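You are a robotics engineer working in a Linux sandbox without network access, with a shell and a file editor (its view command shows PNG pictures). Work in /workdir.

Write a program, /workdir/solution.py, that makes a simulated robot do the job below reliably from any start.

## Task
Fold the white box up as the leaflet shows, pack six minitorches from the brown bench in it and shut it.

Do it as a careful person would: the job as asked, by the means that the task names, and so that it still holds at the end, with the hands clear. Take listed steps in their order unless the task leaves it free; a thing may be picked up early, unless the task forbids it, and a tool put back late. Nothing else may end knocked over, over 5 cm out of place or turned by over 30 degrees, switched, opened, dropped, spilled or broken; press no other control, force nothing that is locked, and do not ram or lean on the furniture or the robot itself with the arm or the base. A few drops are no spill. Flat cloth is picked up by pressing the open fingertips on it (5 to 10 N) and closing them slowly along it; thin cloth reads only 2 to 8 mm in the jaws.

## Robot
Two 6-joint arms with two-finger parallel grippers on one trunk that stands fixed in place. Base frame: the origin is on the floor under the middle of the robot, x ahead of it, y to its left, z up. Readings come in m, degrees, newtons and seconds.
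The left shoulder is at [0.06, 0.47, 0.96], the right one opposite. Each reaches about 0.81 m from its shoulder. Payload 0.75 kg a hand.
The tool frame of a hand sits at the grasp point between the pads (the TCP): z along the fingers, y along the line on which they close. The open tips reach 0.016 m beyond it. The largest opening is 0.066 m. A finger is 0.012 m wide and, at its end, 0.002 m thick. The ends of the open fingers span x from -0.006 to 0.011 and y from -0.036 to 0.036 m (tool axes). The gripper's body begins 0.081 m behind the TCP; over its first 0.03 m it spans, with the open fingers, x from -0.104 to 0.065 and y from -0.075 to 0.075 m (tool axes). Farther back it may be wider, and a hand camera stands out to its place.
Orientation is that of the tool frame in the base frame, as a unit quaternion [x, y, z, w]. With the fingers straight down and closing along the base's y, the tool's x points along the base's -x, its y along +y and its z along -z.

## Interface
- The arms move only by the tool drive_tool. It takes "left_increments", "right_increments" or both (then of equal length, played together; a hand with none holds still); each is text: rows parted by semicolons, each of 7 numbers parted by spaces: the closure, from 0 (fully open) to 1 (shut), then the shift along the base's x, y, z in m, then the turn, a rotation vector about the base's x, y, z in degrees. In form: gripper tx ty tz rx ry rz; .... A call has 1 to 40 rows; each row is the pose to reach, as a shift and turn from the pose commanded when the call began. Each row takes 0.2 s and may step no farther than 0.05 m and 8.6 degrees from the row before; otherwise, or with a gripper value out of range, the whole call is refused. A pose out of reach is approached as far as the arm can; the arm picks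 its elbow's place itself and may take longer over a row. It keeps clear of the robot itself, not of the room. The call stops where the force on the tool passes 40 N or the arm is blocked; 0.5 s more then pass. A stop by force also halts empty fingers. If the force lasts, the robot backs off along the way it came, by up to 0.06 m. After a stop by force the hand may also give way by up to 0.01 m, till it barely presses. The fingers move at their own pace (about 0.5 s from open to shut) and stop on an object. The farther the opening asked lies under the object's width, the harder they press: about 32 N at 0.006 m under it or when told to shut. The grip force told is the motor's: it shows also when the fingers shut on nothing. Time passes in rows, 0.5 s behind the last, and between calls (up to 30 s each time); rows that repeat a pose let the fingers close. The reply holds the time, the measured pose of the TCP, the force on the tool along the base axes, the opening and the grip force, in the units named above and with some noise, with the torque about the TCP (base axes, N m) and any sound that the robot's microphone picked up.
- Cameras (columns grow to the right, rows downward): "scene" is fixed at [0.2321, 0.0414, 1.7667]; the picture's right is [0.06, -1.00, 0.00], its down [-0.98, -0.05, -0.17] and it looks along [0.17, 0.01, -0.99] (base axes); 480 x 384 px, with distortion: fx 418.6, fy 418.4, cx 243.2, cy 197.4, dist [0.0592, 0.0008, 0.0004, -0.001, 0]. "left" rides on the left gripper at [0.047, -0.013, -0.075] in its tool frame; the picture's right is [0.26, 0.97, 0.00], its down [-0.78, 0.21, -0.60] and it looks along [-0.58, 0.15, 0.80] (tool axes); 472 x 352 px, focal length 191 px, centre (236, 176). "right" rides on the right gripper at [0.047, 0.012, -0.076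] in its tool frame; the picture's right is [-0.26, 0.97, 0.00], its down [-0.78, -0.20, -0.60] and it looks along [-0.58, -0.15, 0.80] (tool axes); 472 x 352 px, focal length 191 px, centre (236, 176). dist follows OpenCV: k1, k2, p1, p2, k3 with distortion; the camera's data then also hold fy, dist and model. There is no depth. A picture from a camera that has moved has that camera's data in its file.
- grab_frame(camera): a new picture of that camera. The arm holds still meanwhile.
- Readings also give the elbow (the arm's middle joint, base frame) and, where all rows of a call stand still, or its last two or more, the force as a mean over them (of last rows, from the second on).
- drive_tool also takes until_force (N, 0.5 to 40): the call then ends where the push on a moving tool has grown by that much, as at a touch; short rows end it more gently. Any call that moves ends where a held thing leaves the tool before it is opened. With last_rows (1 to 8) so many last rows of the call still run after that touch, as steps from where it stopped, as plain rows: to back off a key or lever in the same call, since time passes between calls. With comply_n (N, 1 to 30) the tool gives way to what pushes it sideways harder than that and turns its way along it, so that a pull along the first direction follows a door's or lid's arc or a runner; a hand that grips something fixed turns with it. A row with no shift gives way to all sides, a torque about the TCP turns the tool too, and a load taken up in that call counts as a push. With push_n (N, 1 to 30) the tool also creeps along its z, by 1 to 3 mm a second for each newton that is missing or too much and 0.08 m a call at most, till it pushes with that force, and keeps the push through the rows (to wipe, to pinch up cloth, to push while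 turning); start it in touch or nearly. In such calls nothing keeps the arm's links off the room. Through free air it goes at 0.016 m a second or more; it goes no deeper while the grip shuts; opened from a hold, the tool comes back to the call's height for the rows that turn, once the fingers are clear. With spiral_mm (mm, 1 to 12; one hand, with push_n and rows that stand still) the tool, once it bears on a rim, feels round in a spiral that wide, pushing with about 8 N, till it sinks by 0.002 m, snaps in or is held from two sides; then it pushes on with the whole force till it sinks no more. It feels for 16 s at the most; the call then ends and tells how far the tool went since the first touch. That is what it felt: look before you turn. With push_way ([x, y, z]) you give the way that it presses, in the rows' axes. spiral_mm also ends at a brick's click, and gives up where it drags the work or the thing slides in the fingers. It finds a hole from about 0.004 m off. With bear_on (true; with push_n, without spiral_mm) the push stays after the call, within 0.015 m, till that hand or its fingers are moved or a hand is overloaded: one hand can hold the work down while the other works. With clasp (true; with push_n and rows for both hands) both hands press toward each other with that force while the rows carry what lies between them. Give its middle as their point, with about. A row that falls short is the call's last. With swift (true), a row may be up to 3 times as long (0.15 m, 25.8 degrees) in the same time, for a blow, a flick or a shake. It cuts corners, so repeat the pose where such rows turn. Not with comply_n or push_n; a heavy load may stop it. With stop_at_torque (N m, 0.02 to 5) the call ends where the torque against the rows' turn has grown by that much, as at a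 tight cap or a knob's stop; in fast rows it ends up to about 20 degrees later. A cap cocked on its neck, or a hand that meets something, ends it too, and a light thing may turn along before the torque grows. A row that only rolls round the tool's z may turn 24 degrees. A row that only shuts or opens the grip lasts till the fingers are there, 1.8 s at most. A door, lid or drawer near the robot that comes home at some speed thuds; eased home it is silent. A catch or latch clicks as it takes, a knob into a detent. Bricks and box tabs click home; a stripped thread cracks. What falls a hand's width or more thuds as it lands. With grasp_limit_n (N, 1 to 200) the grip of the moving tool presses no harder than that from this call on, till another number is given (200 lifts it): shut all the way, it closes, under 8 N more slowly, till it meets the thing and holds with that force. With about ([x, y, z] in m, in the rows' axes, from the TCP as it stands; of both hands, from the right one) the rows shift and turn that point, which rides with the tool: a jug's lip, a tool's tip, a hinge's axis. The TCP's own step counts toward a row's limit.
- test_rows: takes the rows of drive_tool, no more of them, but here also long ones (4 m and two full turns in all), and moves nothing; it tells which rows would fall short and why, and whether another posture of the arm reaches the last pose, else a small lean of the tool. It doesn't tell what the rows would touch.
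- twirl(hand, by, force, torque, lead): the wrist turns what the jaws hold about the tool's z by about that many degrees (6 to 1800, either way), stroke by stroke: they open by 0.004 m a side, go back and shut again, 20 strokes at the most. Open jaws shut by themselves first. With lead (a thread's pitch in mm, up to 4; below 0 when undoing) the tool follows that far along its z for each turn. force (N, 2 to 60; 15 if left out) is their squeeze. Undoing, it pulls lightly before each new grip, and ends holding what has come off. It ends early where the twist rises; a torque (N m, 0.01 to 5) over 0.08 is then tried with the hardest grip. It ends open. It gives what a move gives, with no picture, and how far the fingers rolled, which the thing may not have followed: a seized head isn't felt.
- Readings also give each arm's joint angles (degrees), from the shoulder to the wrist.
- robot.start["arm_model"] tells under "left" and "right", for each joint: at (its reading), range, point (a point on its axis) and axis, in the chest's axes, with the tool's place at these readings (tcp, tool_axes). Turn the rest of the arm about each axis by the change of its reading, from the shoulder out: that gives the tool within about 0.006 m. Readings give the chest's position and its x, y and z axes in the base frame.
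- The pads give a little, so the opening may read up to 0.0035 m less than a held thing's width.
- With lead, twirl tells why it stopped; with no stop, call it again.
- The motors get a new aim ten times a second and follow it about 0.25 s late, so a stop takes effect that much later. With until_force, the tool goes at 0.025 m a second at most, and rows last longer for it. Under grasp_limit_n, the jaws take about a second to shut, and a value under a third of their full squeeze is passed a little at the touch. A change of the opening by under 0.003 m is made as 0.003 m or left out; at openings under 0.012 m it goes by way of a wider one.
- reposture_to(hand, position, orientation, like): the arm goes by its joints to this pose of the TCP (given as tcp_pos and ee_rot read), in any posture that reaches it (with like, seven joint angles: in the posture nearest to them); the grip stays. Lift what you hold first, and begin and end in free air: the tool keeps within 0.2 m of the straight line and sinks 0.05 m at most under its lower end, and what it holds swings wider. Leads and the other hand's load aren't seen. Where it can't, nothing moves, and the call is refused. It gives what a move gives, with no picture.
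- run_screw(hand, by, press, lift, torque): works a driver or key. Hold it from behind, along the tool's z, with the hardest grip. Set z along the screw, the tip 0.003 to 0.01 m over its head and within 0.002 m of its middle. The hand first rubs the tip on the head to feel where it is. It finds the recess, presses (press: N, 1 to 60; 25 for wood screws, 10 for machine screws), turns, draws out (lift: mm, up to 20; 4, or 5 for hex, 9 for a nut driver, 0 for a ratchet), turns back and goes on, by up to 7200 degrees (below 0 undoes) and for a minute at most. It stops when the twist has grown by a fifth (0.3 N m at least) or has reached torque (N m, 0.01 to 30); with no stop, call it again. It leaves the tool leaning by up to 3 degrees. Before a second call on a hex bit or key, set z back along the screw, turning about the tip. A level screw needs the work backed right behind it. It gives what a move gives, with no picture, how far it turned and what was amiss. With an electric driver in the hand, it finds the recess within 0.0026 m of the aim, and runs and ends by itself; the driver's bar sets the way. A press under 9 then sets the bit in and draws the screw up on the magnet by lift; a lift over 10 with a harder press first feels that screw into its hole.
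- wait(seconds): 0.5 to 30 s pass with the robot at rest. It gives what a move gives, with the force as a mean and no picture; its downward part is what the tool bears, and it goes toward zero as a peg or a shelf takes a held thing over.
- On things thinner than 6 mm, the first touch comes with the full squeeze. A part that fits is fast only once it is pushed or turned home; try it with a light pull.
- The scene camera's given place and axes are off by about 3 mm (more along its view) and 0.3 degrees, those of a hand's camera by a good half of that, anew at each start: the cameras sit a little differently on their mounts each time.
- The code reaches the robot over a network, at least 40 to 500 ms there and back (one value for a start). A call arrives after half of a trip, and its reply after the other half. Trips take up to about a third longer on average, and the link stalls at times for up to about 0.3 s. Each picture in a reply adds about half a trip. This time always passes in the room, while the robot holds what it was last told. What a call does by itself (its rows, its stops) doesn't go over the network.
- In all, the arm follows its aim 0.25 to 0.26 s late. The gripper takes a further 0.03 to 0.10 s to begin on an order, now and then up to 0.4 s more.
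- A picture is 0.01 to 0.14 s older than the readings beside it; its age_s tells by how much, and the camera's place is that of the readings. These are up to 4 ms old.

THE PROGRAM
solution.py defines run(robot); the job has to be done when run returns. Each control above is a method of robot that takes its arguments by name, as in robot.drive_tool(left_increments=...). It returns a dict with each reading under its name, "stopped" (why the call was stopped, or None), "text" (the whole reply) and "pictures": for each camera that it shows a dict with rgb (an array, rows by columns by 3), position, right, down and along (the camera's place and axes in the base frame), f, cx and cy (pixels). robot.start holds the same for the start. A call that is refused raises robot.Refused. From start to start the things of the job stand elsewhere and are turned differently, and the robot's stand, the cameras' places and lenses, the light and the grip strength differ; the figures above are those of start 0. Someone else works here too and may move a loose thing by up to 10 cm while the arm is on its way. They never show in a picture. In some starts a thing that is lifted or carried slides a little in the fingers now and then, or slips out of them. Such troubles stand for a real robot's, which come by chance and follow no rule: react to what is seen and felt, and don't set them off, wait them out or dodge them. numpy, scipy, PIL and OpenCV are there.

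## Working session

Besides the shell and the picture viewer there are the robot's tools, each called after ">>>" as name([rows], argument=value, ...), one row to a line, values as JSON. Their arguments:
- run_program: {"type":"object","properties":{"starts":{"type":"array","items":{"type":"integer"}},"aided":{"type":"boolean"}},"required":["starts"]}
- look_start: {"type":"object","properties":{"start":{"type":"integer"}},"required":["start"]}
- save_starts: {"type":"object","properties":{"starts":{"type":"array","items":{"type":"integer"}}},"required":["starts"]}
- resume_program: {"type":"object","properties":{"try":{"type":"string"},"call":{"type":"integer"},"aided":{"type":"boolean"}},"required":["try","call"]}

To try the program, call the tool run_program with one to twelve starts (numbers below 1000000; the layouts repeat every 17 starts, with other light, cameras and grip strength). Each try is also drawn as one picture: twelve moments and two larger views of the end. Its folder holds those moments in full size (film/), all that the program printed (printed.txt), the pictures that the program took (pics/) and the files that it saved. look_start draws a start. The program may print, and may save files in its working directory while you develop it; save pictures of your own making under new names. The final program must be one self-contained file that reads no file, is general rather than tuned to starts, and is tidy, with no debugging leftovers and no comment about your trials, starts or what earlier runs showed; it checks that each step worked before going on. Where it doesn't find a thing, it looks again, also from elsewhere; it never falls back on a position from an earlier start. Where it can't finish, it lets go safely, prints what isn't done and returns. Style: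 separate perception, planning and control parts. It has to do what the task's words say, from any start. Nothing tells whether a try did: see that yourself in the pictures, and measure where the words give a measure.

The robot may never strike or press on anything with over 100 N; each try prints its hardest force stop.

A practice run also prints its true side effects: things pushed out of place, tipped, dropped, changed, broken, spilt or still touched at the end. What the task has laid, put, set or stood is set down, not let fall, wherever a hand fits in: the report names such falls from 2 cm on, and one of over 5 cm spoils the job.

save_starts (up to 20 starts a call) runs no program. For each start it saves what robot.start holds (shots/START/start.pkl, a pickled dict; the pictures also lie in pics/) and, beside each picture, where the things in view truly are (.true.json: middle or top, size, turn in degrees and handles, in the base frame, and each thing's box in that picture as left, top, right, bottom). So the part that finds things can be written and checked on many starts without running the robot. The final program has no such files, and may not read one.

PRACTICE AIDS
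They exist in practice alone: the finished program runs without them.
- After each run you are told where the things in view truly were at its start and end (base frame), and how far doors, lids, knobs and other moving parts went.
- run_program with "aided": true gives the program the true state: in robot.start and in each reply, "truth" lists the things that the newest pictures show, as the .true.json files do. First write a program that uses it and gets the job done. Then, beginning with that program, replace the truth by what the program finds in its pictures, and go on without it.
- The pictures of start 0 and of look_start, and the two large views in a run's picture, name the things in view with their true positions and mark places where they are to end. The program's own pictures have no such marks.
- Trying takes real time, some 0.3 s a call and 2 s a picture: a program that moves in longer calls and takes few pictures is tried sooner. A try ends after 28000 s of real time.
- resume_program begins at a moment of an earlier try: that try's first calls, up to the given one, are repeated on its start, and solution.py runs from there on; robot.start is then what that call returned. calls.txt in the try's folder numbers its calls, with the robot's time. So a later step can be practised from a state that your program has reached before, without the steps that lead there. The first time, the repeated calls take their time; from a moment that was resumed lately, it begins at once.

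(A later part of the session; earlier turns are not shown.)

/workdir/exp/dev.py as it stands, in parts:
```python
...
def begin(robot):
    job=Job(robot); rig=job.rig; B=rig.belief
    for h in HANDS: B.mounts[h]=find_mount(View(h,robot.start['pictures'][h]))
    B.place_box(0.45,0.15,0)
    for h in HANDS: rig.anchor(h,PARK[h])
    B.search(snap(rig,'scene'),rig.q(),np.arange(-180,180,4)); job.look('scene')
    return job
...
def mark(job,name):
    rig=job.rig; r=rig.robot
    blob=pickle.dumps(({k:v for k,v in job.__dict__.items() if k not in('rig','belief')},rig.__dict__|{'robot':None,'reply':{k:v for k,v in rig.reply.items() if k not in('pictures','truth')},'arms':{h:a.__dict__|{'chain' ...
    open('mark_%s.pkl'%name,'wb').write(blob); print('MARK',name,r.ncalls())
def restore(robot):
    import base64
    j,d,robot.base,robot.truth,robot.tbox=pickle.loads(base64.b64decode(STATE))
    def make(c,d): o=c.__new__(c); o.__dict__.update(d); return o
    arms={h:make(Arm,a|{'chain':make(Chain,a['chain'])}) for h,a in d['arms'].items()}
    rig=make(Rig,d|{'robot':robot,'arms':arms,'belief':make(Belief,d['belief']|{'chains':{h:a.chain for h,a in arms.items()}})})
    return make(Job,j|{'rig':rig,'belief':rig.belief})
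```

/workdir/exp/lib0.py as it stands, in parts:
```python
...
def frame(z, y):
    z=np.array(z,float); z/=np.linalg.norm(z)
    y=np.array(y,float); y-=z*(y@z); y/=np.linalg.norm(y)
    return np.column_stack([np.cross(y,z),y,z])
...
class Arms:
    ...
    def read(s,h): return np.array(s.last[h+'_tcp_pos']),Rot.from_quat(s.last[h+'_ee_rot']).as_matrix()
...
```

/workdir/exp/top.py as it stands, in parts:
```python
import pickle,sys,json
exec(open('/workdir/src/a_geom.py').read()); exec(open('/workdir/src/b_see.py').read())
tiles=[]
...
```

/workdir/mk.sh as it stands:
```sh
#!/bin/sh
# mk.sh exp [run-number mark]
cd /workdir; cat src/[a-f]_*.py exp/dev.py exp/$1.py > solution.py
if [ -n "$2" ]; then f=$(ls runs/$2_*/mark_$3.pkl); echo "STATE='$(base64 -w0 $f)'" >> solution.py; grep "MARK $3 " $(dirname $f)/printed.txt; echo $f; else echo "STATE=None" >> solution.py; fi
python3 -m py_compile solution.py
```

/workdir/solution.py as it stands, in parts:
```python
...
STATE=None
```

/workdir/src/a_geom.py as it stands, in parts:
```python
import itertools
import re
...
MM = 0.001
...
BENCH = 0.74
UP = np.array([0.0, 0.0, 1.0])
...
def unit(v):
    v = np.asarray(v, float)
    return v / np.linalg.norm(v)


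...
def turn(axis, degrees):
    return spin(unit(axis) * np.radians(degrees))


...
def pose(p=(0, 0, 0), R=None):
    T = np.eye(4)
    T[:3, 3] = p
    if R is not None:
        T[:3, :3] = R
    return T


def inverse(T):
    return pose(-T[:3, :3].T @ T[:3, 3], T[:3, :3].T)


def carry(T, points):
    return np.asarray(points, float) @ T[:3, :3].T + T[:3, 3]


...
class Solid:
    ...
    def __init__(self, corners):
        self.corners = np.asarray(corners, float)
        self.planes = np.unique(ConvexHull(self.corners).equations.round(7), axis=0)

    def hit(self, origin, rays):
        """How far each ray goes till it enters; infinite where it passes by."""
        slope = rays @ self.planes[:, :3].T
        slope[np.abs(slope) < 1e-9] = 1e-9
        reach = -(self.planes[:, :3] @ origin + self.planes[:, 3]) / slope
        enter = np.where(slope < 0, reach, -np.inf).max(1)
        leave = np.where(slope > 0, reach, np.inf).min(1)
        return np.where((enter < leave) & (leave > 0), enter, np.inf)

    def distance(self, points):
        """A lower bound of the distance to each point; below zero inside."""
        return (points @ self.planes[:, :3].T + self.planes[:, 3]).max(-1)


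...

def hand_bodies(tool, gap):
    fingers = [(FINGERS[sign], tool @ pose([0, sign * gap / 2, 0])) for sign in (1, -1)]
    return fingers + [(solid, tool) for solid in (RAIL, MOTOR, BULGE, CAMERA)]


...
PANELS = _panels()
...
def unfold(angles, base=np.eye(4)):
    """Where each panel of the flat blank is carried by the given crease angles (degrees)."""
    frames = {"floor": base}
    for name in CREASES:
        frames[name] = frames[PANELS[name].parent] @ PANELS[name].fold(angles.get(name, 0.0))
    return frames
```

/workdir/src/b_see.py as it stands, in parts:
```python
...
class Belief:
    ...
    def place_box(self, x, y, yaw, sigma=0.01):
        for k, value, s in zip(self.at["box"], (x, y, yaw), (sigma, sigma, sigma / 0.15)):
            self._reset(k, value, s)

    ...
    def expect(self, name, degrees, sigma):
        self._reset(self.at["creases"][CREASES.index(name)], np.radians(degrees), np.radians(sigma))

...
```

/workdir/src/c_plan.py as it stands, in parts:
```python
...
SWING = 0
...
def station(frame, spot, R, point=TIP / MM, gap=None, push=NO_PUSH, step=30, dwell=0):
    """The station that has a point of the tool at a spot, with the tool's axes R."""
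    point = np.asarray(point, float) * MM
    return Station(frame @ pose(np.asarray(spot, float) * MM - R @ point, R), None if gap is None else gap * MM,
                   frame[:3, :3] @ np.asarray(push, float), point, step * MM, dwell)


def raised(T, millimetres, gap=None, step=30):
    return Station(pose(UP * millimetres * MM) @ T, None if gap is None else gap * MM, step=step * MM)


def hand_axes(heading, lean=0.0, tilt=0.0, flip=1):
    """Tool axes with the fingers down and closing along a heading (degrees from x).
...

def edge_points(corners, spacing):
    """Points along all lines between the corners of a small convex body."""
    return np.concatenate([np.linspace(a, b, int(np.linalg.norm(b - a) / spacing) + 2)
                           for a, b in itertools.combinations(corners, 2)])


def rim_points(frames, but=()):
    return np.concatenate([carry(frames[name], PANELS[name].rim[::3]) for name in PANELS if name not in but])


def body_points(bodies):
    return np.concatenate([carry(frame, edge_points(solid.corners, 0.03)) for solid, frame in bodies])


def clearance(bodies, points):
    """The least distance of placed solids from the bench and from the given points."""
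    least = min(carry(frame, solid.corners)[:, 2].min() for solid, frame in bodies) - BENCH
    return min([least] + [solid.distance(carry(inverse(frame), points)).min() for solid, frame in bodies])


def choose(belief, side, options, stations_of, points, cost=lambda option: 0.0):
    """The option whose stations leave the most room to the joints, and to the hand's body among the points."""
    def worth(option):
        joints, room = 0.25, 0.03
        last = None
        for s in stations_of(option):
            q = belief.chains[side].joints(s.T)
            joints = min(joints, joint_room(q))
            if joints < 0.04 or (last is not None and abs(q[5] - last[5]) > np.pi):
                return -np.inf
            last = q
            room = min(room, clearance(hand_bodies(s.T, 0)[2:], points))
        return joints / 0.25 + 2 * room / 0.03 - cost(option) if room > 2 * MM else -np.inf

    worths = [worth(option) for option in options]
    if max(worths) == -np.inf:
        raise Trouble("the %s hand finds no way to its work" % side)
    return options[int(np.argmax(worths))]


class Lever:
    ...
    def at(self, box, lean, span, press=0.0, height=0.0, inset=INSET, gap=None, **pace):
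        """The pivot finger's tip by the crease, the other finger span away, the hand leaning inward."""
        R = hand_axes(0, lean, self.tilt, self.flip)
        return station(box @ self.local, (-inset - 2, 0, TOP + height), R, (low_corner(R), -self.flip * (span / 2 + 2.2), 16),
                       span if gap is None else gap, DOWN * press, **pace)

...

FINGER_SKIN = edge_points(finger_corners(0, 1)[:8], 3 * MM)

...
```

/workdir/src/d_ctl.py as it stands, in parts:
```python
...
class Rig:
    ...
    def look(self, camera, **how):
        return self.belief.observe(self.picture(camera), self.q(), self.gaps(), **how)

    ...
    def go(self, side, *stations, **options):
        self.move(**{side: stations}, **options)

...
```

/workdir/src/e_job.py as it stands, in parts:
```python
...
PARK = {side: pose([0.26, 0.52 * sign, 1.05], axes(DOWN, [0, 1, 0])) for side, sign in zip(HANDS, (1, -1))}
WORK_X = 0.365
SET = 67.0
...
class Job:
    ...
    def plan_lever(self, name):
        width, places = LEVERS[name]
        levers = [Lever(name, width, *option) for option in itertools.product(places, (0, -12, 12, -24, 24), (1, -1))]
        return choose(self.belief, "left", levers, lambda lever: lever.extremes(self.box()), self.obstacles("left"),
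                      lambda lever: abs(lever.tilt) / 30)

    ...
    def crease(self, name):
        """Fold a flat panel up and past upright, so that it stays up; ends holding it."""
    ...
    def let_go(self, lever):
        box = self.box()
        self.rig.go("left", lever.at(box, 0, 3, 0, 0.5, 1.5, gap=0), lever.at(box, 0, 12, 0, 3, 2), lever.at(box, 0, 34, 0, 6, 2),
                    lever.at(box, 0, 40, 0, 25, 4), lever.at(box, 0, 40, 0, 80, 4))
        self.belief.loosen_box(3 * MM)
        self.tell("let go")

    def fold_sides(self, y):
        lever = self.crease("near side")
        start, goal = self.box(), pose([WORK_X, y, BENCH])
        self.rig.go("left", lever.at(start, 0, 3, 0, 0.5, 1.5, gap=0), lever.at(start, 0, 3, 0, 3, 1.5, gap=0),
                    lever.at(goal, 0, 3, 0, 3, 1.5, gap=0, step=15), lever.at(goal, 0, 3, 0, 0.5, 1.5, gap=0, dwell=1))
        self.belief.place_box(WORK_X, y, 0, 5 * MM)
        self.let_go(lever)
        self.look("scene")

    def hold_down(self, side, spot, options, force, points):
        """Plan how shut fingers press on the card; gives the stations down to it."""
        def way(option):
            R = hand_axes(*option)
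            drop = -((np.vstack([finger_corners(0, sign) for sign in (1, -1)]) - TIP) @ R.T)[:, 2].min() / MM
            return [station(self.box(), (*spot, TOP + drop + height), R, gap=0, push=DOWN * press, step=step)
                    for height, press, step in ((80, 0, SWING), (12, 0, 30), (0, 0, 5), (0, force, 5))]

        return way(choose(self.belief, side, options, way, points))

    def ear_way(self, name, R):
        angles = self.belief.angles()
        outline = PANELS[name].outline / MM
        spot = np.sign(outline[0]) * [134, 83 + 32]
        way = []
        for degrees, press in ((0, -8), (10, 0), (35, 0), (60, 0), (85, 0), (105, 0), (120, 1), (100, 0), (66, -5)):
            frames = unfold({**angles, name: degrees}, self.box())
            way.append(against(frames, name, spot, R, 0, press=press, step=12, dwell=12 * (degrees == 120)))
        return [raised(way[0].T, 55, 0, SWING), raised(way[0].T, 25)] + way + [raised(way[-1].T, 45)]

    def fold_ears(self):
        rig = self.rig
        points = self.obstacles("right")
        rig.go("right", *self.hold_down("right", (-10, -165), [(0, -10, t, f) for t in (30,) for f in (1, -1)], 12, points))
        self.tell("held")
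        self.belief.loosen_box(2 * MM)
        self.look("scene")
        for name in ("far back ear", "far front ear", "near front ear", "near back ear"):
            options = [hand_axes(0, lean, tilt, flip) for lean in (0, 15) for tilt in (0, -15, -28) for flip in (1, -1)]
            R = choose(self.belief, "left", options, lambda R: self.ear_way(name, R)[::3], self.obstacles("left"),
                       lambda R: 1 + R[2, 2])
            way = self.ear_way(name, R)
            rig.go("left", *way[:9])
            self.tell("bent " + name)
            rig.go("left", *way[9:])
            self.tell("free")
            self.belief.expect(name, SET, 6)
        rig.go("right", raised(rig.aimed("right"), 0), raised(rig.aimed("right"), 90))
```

```bash
cd /workdir && python3 - <<'E'
s=open('src/a_geom.py').read()
s=s.replace('''    def hit(self, origin, rays):
        """How far each ray goes till it enters; infinite where it passes by."""
        slope = rays @ self.planes[:, :3].T
        slope[np.abs(slope) < 1e-9] = 1e-9
        reach = -(self.planes[:, :3] @ origin + self.planes[:, 3]) / slope
''','''    def hit(self, origins, rays):
        """How far each ray goes till it enters; infinite where it passes by."""
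        slope = np.atleast_2d(rays) @ self.planes[:, :3].T
        slope[np.abs(slope) < 1e-9] = 1e-9
        reach = -(origins @ self.planes[:, :3].T + self.planes[:, 3]) / slope
''')
s=s.replace('''        self.planes = np.unique(ConvexHull(self.corners).equations.round(7), axis=0)
''','''        hull = ConvexHull(self.corners)
        self.planes = np.unique(hull.equations.round(7), axis=0)
        self.edges = {tuple(sorted(set(hull.simplices[i]) & set(hull.simplices[j])))
                      for i, around in enumerate(hull.neighbors) for j in around
                      if hull.equations[i, :3] @ hull.equations[j, :3] < 0.999}

    @functools.cache
    def skin(self, spacing):
        """Points along its edges."""
        ends = [self.corners[list(edge)] for edge in self.edges]
        return np.concatenate([np.linspace(a, b, int(np.linalg.norm(b - a) / spacing) + 2) for a, b in ends])
''')
s=s.replace("import itertools","import functools\nimport itertools")
s=s.replace('''def hand_bodies(''','''TRUNK_FRONT, TRUNK_TOP = 0.171, 0.866


def hand_bodies(''')
open('src/a_geom.py','w').write(s)

s=open('src/c_plan.py').read()
a=s.index("def edge_points("); b=s.index("def choose(")
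s=s[:a]+'''def rim_points(frames, but=()):
    return np.concatenate([carry(frames[name], PANELS[name].rim[::3]) for name in PANELS if name not in but])


def body_points(bodies, spacing=0.02):
    return np.concatenate([carry(frame, solid.skin(spacing)) for solid, frame in bodies])


def clearance(bodies, points):
    """The least distance of placed solids from the bench, the trunk and the given points."""
    x, _, z = body_points(bodies).T
    least = min(z.min() - BENCH, np.maximum(x - TRUNK_FRONT, z - TRUNK_TOP).min())
    return min([least] + [solid.distance(carry(inverse(frame), points)).min() for solid, frame in bodies])


'''+s[b:]
a=s.index("FINGER_SKIN =")
s=s[:a]+'''def touching(s, panels, way, beyond=0.0):
    """The station moved along a way till its fingers meet the placed panels, and so many millimetres beyond."""
    way, back = unit(way), 0.15
    fingers = hand_bodies(pose(-way * back) @ s.T, s.gap)[:2]
    reach = min(solid.hit(carry(inverse(frame), body_points(moving, 2 * MM)), sign * way @ frame[:3, :3]).min()
                for moving, still, sign in ((fingers, panels, 1), (panels, fingers, -1)) for solid, frame in still)
    s.T = pose(way * (reach - back + beyond * MM)) @ s.T
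    return s


def placed(frames, *names):
    return [(PANELS[name].solid, frames[name]) for name in names]


def orientations(slants):
    """Tool axes with the fingers down: every roll, and each slant (toward x and toward y, in degrees)."""
    return [turn([1, 0, 0], y) @ turn([0, -1, 0], x) @ hand_axes(roll) for x, y in slants for roll in range(0, 360, 45)]
'''
open('src/c_plan.py','w').write(s)

s=open('src/e_job.py').read()
a=s.index("    def fold_sides("); b=s.index("    def hold_down(")
s=s[:a]+'''    def carry_box(self, lever, x, y, yaw=0.0):
        """With a wall in the jaws, set the box down elsewhere."""
        start, goal = self.box(), pose([x, y, BENCH], turn(UP, yaw))
        self.rig.go("left", lever.at(start, 0, 3, 0, 0.5, 1.5, gap=0), lever.at(start, 0, 3, 0, 3, 1.5, gap=0),
                    lever.at(goal, 0, 3, 0, 3, 1.5, gap=0, step=15), lever.at(goal, 0, 3, 0, 0.5, 1.5, gap=0, dwell=1))
        self.belief.place_box(x, y, np.radians(yaw), 5 * MM)

    def fold_sides(self, y):
        for name in ("near side", "far side"):
            lever = self.crease(name)
            self.carry_box(lever, WORK_X, y)
            self.let_go(lever)

'''+s[b:]
a=s.index("    def ear_way("); b=s.index("    def fold_ears(")
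s=s[:a]+'''    def ear_way(self, name, R):
        angles, box = self.belief.angles(), self.box()
        wall = PANELS[name].parent
        spot = np.r_[np.sign(PANELS[name].outline[0]) * [119, 83 + 36], 0] * MM
        way = []
        for degrees, beyond in ((0, -9), (10, 0), (35, 0), (60, 0), (85, 0), (105, 0), (121, 1), (100, 0), (66, -6)):
            frames = unfold({**angles, name: degrees, wall: angles[wall] + 5 * (beyond >= 0)}, box)
            s = station(box, carry(inverse(box) @ frames[name], spot) / MM, R, gap=0, step=12, dwell=14 * (beyond > 0))
            way.append(touching(s, placed(frames, name), frames[name][:3, 2] * [1, 1, 0], beyond))
        return [raised(way[0].T, 65, 0, SWING), raised(way[0].T, 30)] + way + [raised(way[-1].T, 55)]

'''+s[b:]
s=s.replace('''            options = [hand_axes(0, lean, tilt, flip) for lean in (0, 15) for tilt in (0, -15, -28) for flip in (1, -1)]
''','''            options = orientations([(0, 0), (0, -18)])
''')
s=s.replace("WORK_X = 0.365","WORK_X = 0.385")
open('src/e_job.py','w').write(s)
E
cat > exp/e12.py <<'E'
def main(robot):
    job=restore(robot) if STATE else None
    if job is None:
        job=begin(robot); job.belief.place_box(0.337,0.222,0); job.belief.expect('near side',65,2); job.belief.expect('far side',68,2)
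    rig=job.rig
    lever=job.plan_lever('far side'); box=job.box()
    job.look('scene'); box=job.box()
    rig.go('left',lever.at(box,0,40,0,70,4,step=SWING),lever.at(box,0,40,0,3,4),lever.at(box,0,3,0,1,1.5,gap=0,dwell=3))
    job.carry_box(lever,WORK_X,0.22); job.let_go(lever); mark(job,'sides')
    job.fold_ears(); mark(job,'ears')
    job.look('scene')
E
./mk.sh e12; python3 exp/fake.py 0 | tail -22 | cut -c1-100; ./mk.sh e12 026_start0 sides 2>&1; sed -i 's#runs/$2_\*/#runs/$2*/#' mk.sh;  ./mk.sh e12 026_start0 sides
```

```text
#6 17s let go l[122   0  91] e[4 0 9] g40.0/9 F0 | 453 84 741 y4 t0 
#7 24s held l[122   0  91] e[4 0 9] g40.0/9 F0 r[ -24 -181  -31] e[-14 -16 -36] g0.0/9 F0 | 453 84 7
#8 32s bent far back ear l[69 76 24] e[-1 -1 -4] g0.0/9 F0 r[ -24 -181  -31] e[-14 -16 -36] g0.0/9 F
#9 34s free l[ 92 124  91] e[4 1 7] g0.0/9 F0 r[ -24 -181  -31] e[-14 -16 -36] g0.0/9 F0 | 453 84 74
#11 48s bent far front ear l[ 65 -87  32] e[1 1 5] g0.0/9 F0 r[ -24 -181  -31] e[-14 -16 -36] g0.0/9
#12 50s free l[  95 -141   95] e[ 2 -4 10] g0.0/9 F0 r[ -24 -181  -31] e[-14 -16 -36] g0.0/9 F0 | 45
#14 61s bent near front ear l[-71 -74  32] e[1 1 3] g0.0/9 F0 r[ -24 -181  -31] e[-14 -16 -36] g0.0/
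#15 64s free l[ -89 -129   93] e[ 1 -4  7] g0.0/9 F0 r[ -24 -181  -31] e[-14 -16 -36] g0.0/9 F0 | 45
#16 72s bent near back ear l[-76  67  27] e[ 0 -1 -2] g0.0/9 F0 r[ -24 -181  -31] e[-14 -16 -36] g0.
#17 75s free l[-83 116  89] e[4 0 3] g0.0/9 F0 r[ -24 -181  -31] e[-14 -16 -36] g0.0/9 F0 | 453 84 7
start 0 calls 17 sim 77 s cpu 1.0
ls: cannot access 'runs/026_start0_*/mark_sides.pkl': No such file or directory
dirname: missing operand
Try 'dirname --help' for more information.
grep: /printed.txt: No such file or directory

MARK sides 72
runs/026_start0/mark_sides.pkl
```

```bash
cd /workdir && ls && wc -l src/* exp/* && cat mk.sh out.sh && cat src/e_job.py
```

```text
__pycache__
exp
mk.sh
mont.py
out.sh
pics
runs
shots
solution.py
src
start0
v
  324 src/a_geom.py
  361 src/b_see.py
  135 src/c_plan.py
  189 src/d_ctl.py
  144 src/e_job.py
   15 exp/calls.py
   66 exp/dev.py
   28 exp/e1.py
   15 exp/e10.py
   24 exp/e11.py
   11 exp/e12.py
   20 exp/e2.py
   19 exp/e3.py
   33 exp/e4.py
   25 exp/e5.py
   25 exp/e6.py
   14 exp/e7.py
   12 exp/e8.py
    4 exp/e9.py
   43 exp/fake.py
   27 exp/kin.py
   71 exp/lib0.py
   25 exp/stiff.py
   19 exp/top.py
   22 exp/util.py
 1671 total
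#!/bin/sh
# mk.sh exp [run-number mark]
cd /workdir; cat src/[a-f]_*.py exp/dev.py exp/$1.py > solution.py
if [ -n "$2" ]; then f=$(ls runs/$2*/mark_$3.pkl); echo "STATE='$(base64 -w0 $f)'" >> solution.py; grep "MARK $3 " $(dirname $f)/printed.txt; echo $f; else echo "STATE=None" >> solution.py; fi
python3 -m py_compile solution.py
#!/bin/sh
# out.sh [run prefix]: traces of the newest run (or of that one)
n=${1:-$(ls -d /workdir/runs/*/ | tail -1 | xargs basename | cut -c1-3)}
for d in /workdir/runs/$n*/; do echo "== $(basename $d)"; cat $d/trace.txt; done


# ======================================================================================
# The job
# ======================================================================================

PARK = {side: pose([0.26, 0.52 * sign, 1.05], axes(DOWN, [0, 1, 0])) for side, sign in zip(HANDS, (1, -1))}
WORK_X = 0.385
SET = 67.0
LEVERS = {"near side": (48.1, (-30, 0, 30, 55)), "far side": (48.1, (0, 30, 55)), "ridge": (54.3, (-20, 0)),
          "flap": (38.0, (0,)), "near wing": (39.7, (205, 230)), "far wing": (39.7, (205, 230))}


class Job:
    def __init__(self, robot):
        self.rig = Rig(robot)
        self.belief = self.rig.belief

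    def box(self):
        return self.belief.box()

    def obstacles(self, side, but=()):
        other = HANDS[1 - HANDS.index(side)]
        arm = self.rig.arms[other]
        return np.concatenate([rim_points(self.belief.frames(), but),
                               body_points(arm_bodies(arm.chain, arm.q, self.rig.tool(other), arm.gap)[:7])])

    def plan_lever(self, name):
        width, places = LEVERS[name]
        levers = [Lever(name, width, *option) for option in itertools.product(places, (0, -12, 12, -24, 24), (1, -1))]
        return choose(self.belief, "left", levers, lambda lever: lever.extremes(self.box()), self.obstacles("left"),
                      lambda lever: abs(lever.tilt) / 30)

    def stroke(self, lever, rest):
        """Pinch a panel's edge and lean with it; gives False, with the pinch kept, where the edge slides up by itself."""
        rig, flat, span = self.rig, rest < 8, lever.span(rest)
        rig.go("left", lever.at_edge(self.box(), rest, 5, 14), lever.at_edge(self.box(), rest, 5, 4, step=5))
        rig.settle("left")
        if flat:
            rig.go("left", lever.at_edge(self.box(), rest, 5, 0, 3, step=3), lever.at_edge(self.box(), rest, -3.5, 0, 3, step=3))
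            self.belief.shift_box(-3.5 * MM * (self.box() @ lever.local)[:3, 0])
        box, lean = self.box(), lever.level() if flat else 1
        rig.go("left", lever.at(box, lean, span + 5 * (not flat), 20, step=3), lever.at(box, lean, span - 2, 20, gap=span - 11, dwell=3),
               grasp_limit_n=9)
        self.tell("pinched")
        if rest > 22 and rig.squeeze("left") < 5:
            return False
        press = 20 + np.clip(0.8 * (22 - rig.force("left")[2]), -3, 10)
        gap = rig.arms["left"].gap / MM
        leans = np.r_[lean, lean + 1.5, np.linspace(lean + 4, lever.STROKE, 9)]
        way = [lever.at(box, degrees, gap - 0.3 * k, press, inset=lever.INSET - (span - 2 - gap).clip(0, 5), gap=max(span - 14.3 - 3.3 * k, 5))
               for k, degrees in enumerate(leans)]
        way[-1].dwell = 20
        rig.go("left", *way, unbroken=True)
        self.tell("stroke")
        gap = max(rig.arms["left"].gap / MM + 4, 30)
        rig.go("left", lever.at(box, 24, gap, 8), lever.at(box, 24, gap, height=5), lever.at(box, 20, 66, height=8),
               lever.at(box, 0, 66, height=45))
        self.belief.loosen_box(4 * MM)
        return True

    def crease(self, name):
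        """Fold a flat panel up and past upright, so that it stays up; ends holding it."""
        rig, belief = self.rig, self.belief
        for tried in range(9):
            lever = self.plan_lever(name)
            rig.go("left", raised(lever.at_edge(self.box(), 0, 5, 75).T, 0, 66, SWING))
            if tried:
                belief.expect(name, 20, 25)
            self.look("left", guesses=[{name: a} for a in ((0, 20, 40, 60) if tried else (0,))])
            rest = max(belief.angle(name), 0)
            if self.stroke(lever, rest):
                continue
            box = self.box()
            rig.go("left", lever.at(box, 0, lever.span(rest) - 13, 12), lever.at(box, 0, 8, 9, inset=2),
                   lever.at(box, 0, 3, 5, inset=1.5, gap=0, dwell=3), grasp_limit_n=20)
            self.tell("closed")
            if 1.2 * MM < rig.arms["left"].gap < 7 * MM:
                rig.go("left", lever.at(box, 34, 3, 4, 0.5, 2, gap=0, dwell=20))
                self.tell("overbent")
                belief.expect(name, SET, 4)
                return lever
            self.let_go(lever)
        raise Trouble("the %s does not come up" % name)

    def let_go(self, lever):
        box = self.box()
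        self.rig.go("left", lever.at(box, 0, 3, 0, 0.5, 1.5, gap=0), lever.at(box, 0, 12, 0, 3, 2), lever.at(box, 0, 34, 0, 6, 2),
                    lever.at(box, 0, 40, 0, 25, 4), lever.at(box, 0, 40, 0, 80, 4))
        self.belief.loosen_box(3 * MM)
        self.tell("let go")

    def carry_box(self, lever, x, y, yaw=0.0):
        """With a wall in the jaws, set the box down elsewhere."""
        start, goal = self.box(), pose([x, y, BENCH], turn(UP, yaw))
        self.rig.go("left", lever.at(start, 0, 3, 0, 0.5, 1.5, gap=0), lever.at(start, 0, 3, 0, 3, 1.5, gap=0),
                    lever.at(goal, 0, 3, 0, 3, 1.5, gap=0, step=15), lever.at(goal, 0, 3, 0, 0.5, 1.5, gap=0, dwell=1))
        self.belief.place_box(x, y, np.radians(yaw), 5 * MM)

    def fold_sides(self, y):
        for name in ("near side", "far side"):
            lever = self.crease(name)
            self.carry_box(lever, WORK_X, y)
            self.let_go(lever)

    def hold_down(self, side, spot, options, force, points):
        """Plan how shut fingers press on the card; gives the stations down to it."""
        def way(option):
            R = hand_axes(*option)
            drop = -((np.vstack([finger_corners(0, sign) for sign in (1, -1)]) - TIP) @ R.T)[:, 2].min() / MM
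            return [station(self.box(), (*spot, TOP + drop + height), R, gap=0, push=DOWN * press, step=step)
                    for height, press, step in ((80, 0, SWING), (12, 0, 30), (0, 0, 5), (0, force, 5))]

        return way(choose(self.belief, side, options, way, points))

    def ear_way(self, name, R):
        angles, box = self.belief.angles(), self.box()
        wall = PANELS[name].parent
        spot = np.r_[np.sign(PANELS[name].outline[0]) * [119, 83 + 36], 0] * MM
        way = []
        for degrees, beyond in ((0, -9), (10, 0), (35, 0), (60, 0), (85, 0), (105, 0), (121, 1), (100, 0), (66, -6)):
            frames = unfold({**angles, name: degrees, wall: angles[wall] + 5 * (beyond >= 0)}, box)
            s = station(box, carry(inverse(box) @ frames[name], spot) / MM, R, gap=0, step=12, dwell=14 * (beyond > 0))
            way.append(touching(s, placed(frames, name), frames[name][:3, 2] * [1, 1, 0], beyond))
        return [raised(way[0].T, 65, 0, SWING), raised(way[0].T, 30)] + way + [raised(way[-1].T, 55)]

    def fold_ears(self):
        rig = self.rig
        points = self.obstacles("right")
        rig.go("right", *self.hold_down("right", (-10, -165), [(0, -10, t, f) for t in (30,) for f in (1, -1)], 12, points))
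        self.tell("held")
        self.belief.loosen_box(2 * MM)
        self.look("scene")
        for name in ("far back ear", "far front ear", "near front ear", "near back ear"):
            options = orientations([(0, 0), (0, -18)])
            R = choose(self.belief, "left", options, lambda R: self.ear_way(name, R)[::3], self.obstacles("left"),
                       lambda R: 1 + R[2, 2])
            way = self.ear_way(name, R)
            rig.go("left", *way[:9])
            self.tell("bent " + name)
            rig.go("left", *way[9:])
            self.tell("free")
            self.belief.expect(name, SET, 6)
        rig.go("right", raised(rig.aimed("right"), 0), raised(rig.aimed("right"), 90))
```

```bash
cd /workdir && cat src/a_geom.py src/c_plan.py
```

```text
import functools
import itertools
import re

import cv2
import numpy as np
from scipy.ndimage import map_coordinates
from scipy.spatial import ConvexHull
from scipy.spatial.transform import Rotation

MM = 0.001
HANDS = ("left", "right")
BENCH = 0.74
UP = np.array([0.0, 0.0, 1.0])


class Trouble(Exception):
    """A step that could not be brought about."""


# ======================================================================================
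# Geometry (poses are 4 x 4 matrices, in metres)
# ======================================================================================

def unit(v):
    v = np.asarray(v, float)
    return v / np.linalg.norm(v)


def cross(a, b):
    return np.array([a[1] * b[2] - a[2] * b[1], a[2] * b[0] - a[0] * b[2], a[0] * b[1] - a[1] * b[0]])


def spin(rotvec):
    return cv2.Rodrigues(np.asarray(rotvec, float))[0]


def turn(axis, degrees):
    return spin(unit(axis) * np.radians(degrees))


def rotvec(R):
    return Rotation.from_matrix(R).as_rotvec()


def pose(p=(0, 0, 0), R=None):
    T = np.eye(4)
    T[:3, 3] = p
    if R is not None:
        T[:3, :3] = R
    return T


def inverse(T):
    return pose(-T[:3, :3].T @ T[:3, 3], T[:3, :3].T)


def carry(T, points):
    return np.asarray(points, float) @ T[:3, :3].T + T[:3, 3]


def nudge(six):
    """The pose of a small shift (first three) and turn (last three)."""
    return pose(six[:3], spin(six[3:]))


def blend(A, B, share):
    R = spin(rotvec(B[:3, :3] @ A[:3, :3].T) * share) @ A[:3, :3]
    return pose(A[:3, 3] + share * (B[:3, 3] - A[:3, 3]), R)


def axes(z, y):
    """Tool axes from the way the fingers point and, roughly, the line they close on."""
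    z = unit(z)
    y = unit(np.asarray(y, float) - z * np.dot(y, z))
    return np.column_stack([cross(y, z), y, z])


def angle_between(A, B):
    return np.degrees(np.arccos(np.clip((np.trace(B[:3, :3] @ A[:3, :3].T) - 1) / 2, -1, 1)))


def sin(degrees):
    return np.sin(np.radians(degrees))


def cos(degrees):
    return np.cos(np.radians(degrees))


def wrap(radians):
    return (radians + np.pi) % (2 * np.pi) - np.pi


class Solid:
    """A convex body, kept as its corners and the planes that bound it."""

    def __init__(self, corners):
        self.corners = np.asarray(corners, float)
        hull = ConvexHull(self.corners)
        self.planes = np.unique(hull.equations.round(7), axis=0)
        self.edges = {tuple(sorted(set(hull.simplices[i]) & set(hull.simplices[j])))
                      for i, around in enumerate(hull.neighbors) for j in around
                      if hull.equations[i, :3] @ hull.equations[j, :3] < 0.999}

    @functools.cache
    def skin(self, spacing):
        """Points along its edges."""
        ends = [self.corners[list(edge)] for edge in self.edges]
        return np.concatenate([np.linspace(a, b, int(np.linalg.norm(b - a) / spacing) + 2) for a, b in ends])

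    def hit(self, origins, rays):
        """How far each ray goes till it enters; infinite where it passes by."""
        slope = np.atleast_2d(rays) @ self.planes[:, :3].T
        slope[np.abs(slope) < 1e-9] = 1e-9
        reach = -(origins @ self.planes[:, :3].T + self.planes[:, 3]) / slope
        enter = np.where(slope < 0, reach, -np.inf).max(1)
        leave = np.where(slope > 0, reach, np.inf).min(1)
        return np.where((enter < leave) & (leave > 0), enter, np.inf)

    def distance(self, points):
        """A lower bound of the distance to each point; below zero inside."""
        return (points @ self.planes[:, :3].T + self.planes[:, 3]).max(-1)


# ======================================================================================
# Model of the arms
# ======================================================================================

JOINT_LOW = np.radians([-175, -104, 2, -175, -105, -175])
JOINT_HIGH = np.radians([175, 70, 178, 175, 126, 175])


def _about_y(a):
    c, s = np.cos(a), np.sin(a)
    return np.array([[c, 0, s], [0, 1, 0], [-s, 0, c]])


def _about_z(a):
    c, s = np.cos(a), np.sin(a)
    return np.array([[c, -s, 0], [s, c, 0], [0, 0, 1]])


class Chain:
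    """Kinematics of one arm: shoulder, elbow and a spherical wrist."""

    UPPER = np.array([0.0598, 0.0, 0.3])
    FORE, HAND = 0.2996, 0.1997

    def __init__(self, side, start):
        self.sign = -1.0 if side == "left" else 1.0
        self.shoulder = np.array(start["arm_model"][side]["point"][1]) + np.array(start["chest position"])

    def links(self, q):
        """The tool's pose, the elbow, the wrist and the six joint axes."""
        upper = _about_z(self.sign * q[0]) @ _about_y(q[1])
        fore = upper @ _about_y(q[2])
        pitch = fore @ _about_z(self.sign * q[3]) @ _about_y(q[4])
        elbow = self.shoulder + upper @ self.UPPER
        wrist = elbow + fore[:, 2] * self.FORE
        tool = pose(wrist + pitch[:, 2] * self.HAND, pitch @ _about_z(self.sign * q[5]))
        lines = np.array([self.sign * UP, upper[:, 1], upper[:, 1], self.sign * fore[:, 2], pitch[:, 1],
                          self.sign * pitch[:, 2]])
        return tool, elbow, wrist, lines

    def tool(self, q):
        return self.links(q)[0]

    def jacobian(self, q):
        tool, elbow, wrist, lines = self.links(q)
        pivots = np.array([self.shoulder, self.shoulder, elbow, wrist, wrist, wrist])
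        return np.vstack([np.cross(lines, tool[:3, 3] - pivots).T, lines.T])

    def levers(self, q):
        """For each joint, the lever arms of weights at the elbow, the wrist and the tool."""
        tool, elbow, wrist, lines = self.links(q)
        pivots = np.array([self.shoulder, self.shoulder, elbow, wrist, wrist, wrist])
        out = np.array([-np.cross(lines, p - pivots)[:, 2] for p in (elbow, wrist, tool[:3, 3])]).T
        out[2:, 0] = 0
        return out

    def joints(self, T):
        """Joint angles for a pose, with the elbow up and the wrist bent down; None if too far."""
        w = T[:3, 3] - T[:3, 2] * self.HAND - self.shoulder
        span, upper, offset = np.linalg.norm(w), np.linalg.norm(self.UPPER), np.arctan2(self.UPPER[0], self.UPPER[2])
        if not 0.08 < span < upper + self.FORE - 1e-4:
            return None
        swing = np.arctan2(w[1], w[0])
        lift = np.arctan2(np.hypot(w[0], w[1]), w[2]) - offset
        lift -= np.arccos((upper ** 2 + span ** 2 - self.FORE ** 2) / (2 * upper * span))
        bend = np.pi + offset - np.arccos((upper ** 2 + self.FORE ** 2 - span ** 2) / (2 * upper * self.FORE))
        M = (_about_z(swing) @ _about_y(lift + bend)).T @ T[:3, :3]
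        return np.array([self.sign * swing, lift, bend, self.sign * np.arctan2(M[1, 2], M[0, 2]),
                         np.arccos(np.clip(M[2, 2], -1, 1)), self.sign * np.arctan2(M[2, 1], -M[2, 0])])


def joint_room(q):
    """How far joint angles are from their limits and from the stretched arm (radians); below zero if too near."""
    if q is None:
        return -1.0
    return min((q - JOINT_LOW - 0.05).min(), (JOINT_HIGH - 0.02 - q).min(), (q[2] - 0.35) / 3)


def read_pose(reply, side):
    return pose(reply[side + "_tcp_pos"], Rotation.from_quat(reply[side + "_ee_rot"]).as_matrix())


def read_joints(chain, reply, side):
    """The joint angles of a reply, sharpened by the finer reading of the tool's pose."""
    q = np.radians(np.delete(reply[side + "_joint angles"], 2))
    tool, read = chain.tool(q), read_pose(reply, side)
    weight = 1 / np.array([0.1 * MM] * 3 + [0.0007] * 3)
    misfit = np.r_[read[:3, 3] - tool[:3, 3], rotvec(read[:3, :3] @ tool[:3, :3].T)] * weight
    J = chain.jacobian(q) * weight[:, None]
    return q + np.linalg.solve(J.T @ J + np.eye(6) / 0.0005 ** 2, J.T @ misfit)


OPEN_GAP = 0.066
FINGER = np.array([(x, y, z) for z, xs, ys in ((16, (-2.6, 7.4), (0.2, 2.2)), (-36, (-21, 19), (5, 23)),
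                                               (-55, (-27, 30), (7, 26)), (-81, (-20, 26), (7, 26)))
                   for x in xs for y in ys]) * MM
TIP = np.array([2.4, 0, 16]) * MM


def finger_corners(gap, sign):
    return (FINGER + [0, gap / 2, 0]) * [1, sign, 1]


def _block(xs, ys, zs):
    return Solid(np.array([(x, y, z) for x in xs for y in ys for z in zs]) * MM)


FINGERS = {sign: Solid(finger_corners(0, sign)) for sign in (1, -1)}
RAIL = _block((-26, 30), (-77, 77), (-112, -79))
MOTOR = _block((-30, 30), (-30, 30), (-215, -112))
BULGE = _block((-106, -30), (-25, 25), (-150, -92))
CAMERA = _block((40, 68), (-28, 28), (-105, -72))
FOREARM = _block((-28, 28), (-28, 28), (-20, 320))


TRUNK_FRONT, TRUNK_TOP = 0.171, 0.866


def hand_bodies(tool, gap):
    fingers = [(FINGERS[sign], tool @ pose([0, sign * gap / 2, 0])) for sign in (1, -1)]
    return fingers + [(solid, tool) for solid in (RAIL, MOTOR, BULGE, CAMERA)]


def arm_bodies(chain, q, tool, gap):
    _, elbow, wrist, lines = chain.links(q)
    return hand_bodies(tool, gap) + [(FOREARM, pose(elbow, axes(wrist - elbow, lines[2]))),
                                     (FOREARM, pose(chain.shoulder, axes(elbow - chain.shoulder, lines[2])))]


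# ======================================================================================
# Model of the box (its frame: the middle of the floor at bench level, x across the floor's
# long side and away from the robot, y toward the lid)
# ======================================================================================

CARD = 2.7 * MM


class Panel:
    def __init__(self, parent, hinge, outward, outline):
        self.parent = parent
        self.hinge = np.array([hinge[0] * MM, hinge[1] * MM, CARD / 2])
        self.outward = np.array([*outward, 0.0])
        self.axis = cross(self.outward, UP)
        self.outline = np.array(outline) * MM
        self.solid = Solid([(*p, z) for p in self.outline for z in (0, CARD)])
        points, along = [], []
        for a, b in zip(self.outline, np.roll(self.outline, -1, 0)):
            count = int(np.linalg.norm(b - a) / (4.5 * MM))
            for k in range(count if count > 1 else 0):
                for z in (0, CARD):
                    points.append([*(a + (b - a) * (k + 0.75) / (count + 0.5)), z])
                    along.append([*unit(b - a), 0])
        self.rim, self.rim_along = np.array(points), np.array(along)

    def fold(self, degrees):
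        R = turn(self.axis, degrees)
        return pose(self.hinge - R @ self.hinge, R)


def _panels():
    def across(*half):
        return list(half) + [(-x, y) for x, y in half[::-1]]

    panels = {
        "floor": Panel(None, (0, 0), (0, 1), across((101.5, -86.5), (101.5, 86.5))),
        "front": Panel("floor", (0, -86.5), (0, -1), across((102.5, -134.7), (102.5, -86.5))),
        "ridge": Panel("front", (0, -134.7), (0, -1), across((99, -141.4), (99, -134.7))),
        "inner": Panel("ridge", (0, -141.4), (0, -1), across((96, -189), (99, -141.4))),
        "back": Panel("floor", (0, 86.5), (0, 1), across((101.5, 86.5), (101.5, 134.7))),
        "lid": Panel("back", (0, 134.7), (0, 1), across((97.5, 134.7), (97.5, 298))),
        "flap": Panel("lid", (0, 298), (0, 1), across((92, 298), (80, 336))),
    }
    for name, s in (("near", -1), ("far", 1)):
        def sided(*outline):
            return [(s * x, y) for x, y in outline]

        panels[name + " side"] = Panel("floor", (s * 101.5, 0), (s, 0),
                                       sided((101.5, -83), (149.6, -83), (149.6, 83), (101.5, 83)))
        panels[name + " front ear"] = Panel(name + " side", (0, -83), (0, -1),
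                                            sided((104, -83), (148, -83), (148, -124), (138, -144), (104, -144)))
        panels[name + " back ear"] = Panel(name + " side", (0, 83), (0, 1),
                                           sided((104, 83), (147, 83), (147, 119), (138, 137.5), (104, 137.5)))
        panels[name + " wing"] = Panel("lid", (s * 97.3, 0), (s, 0),
                                       sided((97.3, 290.5), (137, 275), (137, 182), (127.5, 163), (114, 147),
                                             (97.3, 138.5)))
    return panels


PANELS = _panels()
CREASES = [name for name in PANELS if name != "floor"]
SLOTS = [np.array([(s * 38, -81, 1.35), (s * 74, -81, 1.35)]) * MM for s in (-1, 1)]


def unfold(angles, base=np.eye(4)):
    """Where each panel of the flat blank is carried by the given crease angles (degrees)."""
    frames = {"floor": base}
    for name in CREASES:
        frames[name] = frames[PANELS[name].parent] @ PANELS[name].fold(angles.get(name, 0.0))
    return frames


# ======================================================================================
# Planning (places are given in millimetres, in a frame that is named with them)
# ======================================================================================

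NO_PUSH = np.zeros(3)
DOWN = -UP
SWING = 0
TOP = CARD / MM


class Station:
    """A pose of the tool on its way, with the opening and the push (a force at a point of the tool) wanted there.

    That point goes there in a straight line, by step metres a row; with step SWING the arm goes by its joints.
    """

    def __init__(self, T, gap=None, push=NO_PUSH, point=TIP, step=0.03, dwell=0):
        self.T, self.gap, self.push, self.point, self.step, self.dwell = T, gap, push, point, step, dwell


def station(frame, spot, R, point=TIP / MM, gap=None, push=NO_PUSH, step=30, dwell=0):
    """The station that has a point of the tool at a spot, with the tool's axes R."""
    point = np.asarray(point, float) * MM
    return Station(frame @ pose(np.asarray(spot, float) * MM - R @ point, R), None if gap is None else gap * MM,
                   frame[:3, :3] @ np.asarray(push, float), point, step * MM, dwell)


def raised(T, millimetres, gap=None, step=30):
    return Station(pose(UP * millimetres * MM) @ T, None if gap is None else gap * MM, step=step * MM)


def hand_axes(heading, lean=0.0, tilt=0.0, flip=1):
    """Tool axes with the fingers down and closing along a heading (degrees from x).

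    The fingertips then swing toward that heading by lean, and to its left by tilt; flip turns the tool half round.
    """
    R = axes([sin(lean) * cos(tilt), sin(tilt), -cos(lean) * cos(tilt)], flip * np.array([cos(lean), 0, sin(lean)]))
    return turn(UP, heading) @ R


def low_corner(R):
    """The x, in the tool's frame, of the lower end of a fingertip."""
    return np.interp(R[2, 0], [-0.05, 0.05], [7.4, -2.6])


def rim_points(frames, but=()):
    return np.concatenate([carry(frames[name], PANELS[name].rim[::3]) for name in PANELS if name not in but])


def body_points(bodies, spacing=0.02):
    return np.concatenate([carry(frame, solid.skin(spacing)) for solid, frame in bodies])


def clearance(bodies, points):
    """The least distance of placed solids from the bench, the trunk and the given points."""
    x, _, z = body_points(bodies).T
    least = min(z.min() - BENCH, np.maximum(x - TRUNK_FRONT, z - TRUNK_TOP).min())
    return min([least] + [solid.distance(carry(inverse(frame), points)).min() for solid, frame in bodies])


def choose(belief, side, options, stations_of, points, cost=lambda option: 0.0):
    """The option whose stations leave the most room to the joints, and to the hand's body among the points."""
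    def worth(option):
        joints, room = 0.25, 0.03
        last = None
        for s in stations_of(option):
            q = belief.chains[side].joints(s.T)
            joints = min(joints, joint_room(q))
            if joints < 0.04 or (last is not None and abs(q[5] - last[5]) > np.pi):
                return -np.inf
            last = q
            room = min(room, clearance(hand_bodies(s.T, 0)[2:], points))
        return joints / 0.25 + 2 * room / 0.03 - cost(option) if room > 2 * MM else -np.inf

    worths = [worth(option) for option in options]
    if max(worths) == -np.inf:
        raise Trouble("the %s hand finds no way to its work" % side)
    return options[int(np.argmax(worths))]


class Lever:
    """Raises a flat panel with one hand: a fingertip stands by the crease, the other pad takes the free edge."""

    INSET = 8.0
    STROKE = 42.0

    def __init__(self, name, width, along, tilt, flip):
        panel = PANELS[name]
        self.width, self.tilt, self.flip = width, tilt, flip
        across = np.abs(panel.axis) * along * MM
        self.local = pose(panel.hinge * [1, 1, 0] + across, turn(UP, np.degrees(np.arctan2(*panel.outward[1::-1]))))

    def at(self, box, lean, span, press=0.0, height=0.0, inset=INSET, gap=None, **pace):
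        """The pivot finger's tip by the crease, the other finger span away, the hand leaning inward."""
        R = hand_axes(0, lean, self.tilt, self.flip)
        return station(box @ self.local, (-inset - 2, 0, TOP + height), R, (low_corner(R), -self.flip * (span / 2 + 2.2), 16),
                       span if gap is None else gap, DOWN * press, **pace)

    def at_edge(self, box, degrees, beyond, height, press=0.0, **pace):
        """The outer finger's tip beyond the edge of the panel as it stands, the pivot finger a little over the card."""
        R, gap = hand_axes(0, -7, self.tilt, self.flip), self.span(degrees) + 5 * (degrees >= 8)
        return station(box @ self.local, (self.width * cos(degrees) + beyond, 0, height), R,
                       (low_corner(R), self.flip * (gap / 2 + 0.2), 16), gap, DOWN * press, **pace)

    def span(self, degrees):
        return self.INSET + self.width * cos(degrees)

    def level(self):
        """The lean at which the outer finger touches the bench while the pivot finger stands on the card."""
        return -np.degrees(np.arcsin(TOP / self.span(0)))

    def extremes(self, box):
        return [self.at_edge(box, 0, 5, 75), self.at_edge(box, 0, 5, 0), self.at(box, self.STROKE, self.span(0)),
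                self.at(box, 0, 3), self.at(box, 33, 3)]


def touching(s, panels, way, beyond=0.0):
    """The station moved along a way till its fingers meet the placed panels, and so many millimetres beyond."""
    way, back = unit(way), 0.15
    fingers = hand_bodies(pose(-way * back) @ s.T, s.gap)[:2]
    reach = min(solid.hit(carry(inverse(frame), body_points(moving, 2 * MM)), sign * way @ frame[:3, :3]).min()
                for moving, still, sign in ((fingers, panels, 1), (panels, fingers, -1)) for solid, frame in still)
    s.T = pose(way * (reach - back + beyond * MM)) @ s.T
    return s


def placed(frames, *names):
    return [(PANELS[name].solid, frames[name]) for name in names]


def orientations(slants):
    """Tool axes with the fingers down: every roll, and each slant (toward x and toward y, in degrees)."""
    return [turn([1, 0, 0], y) @ turn([0, -1, 0], x) @ hand_axes(roll) for x, y in slants for roll in range(0, 360, 45)]
```

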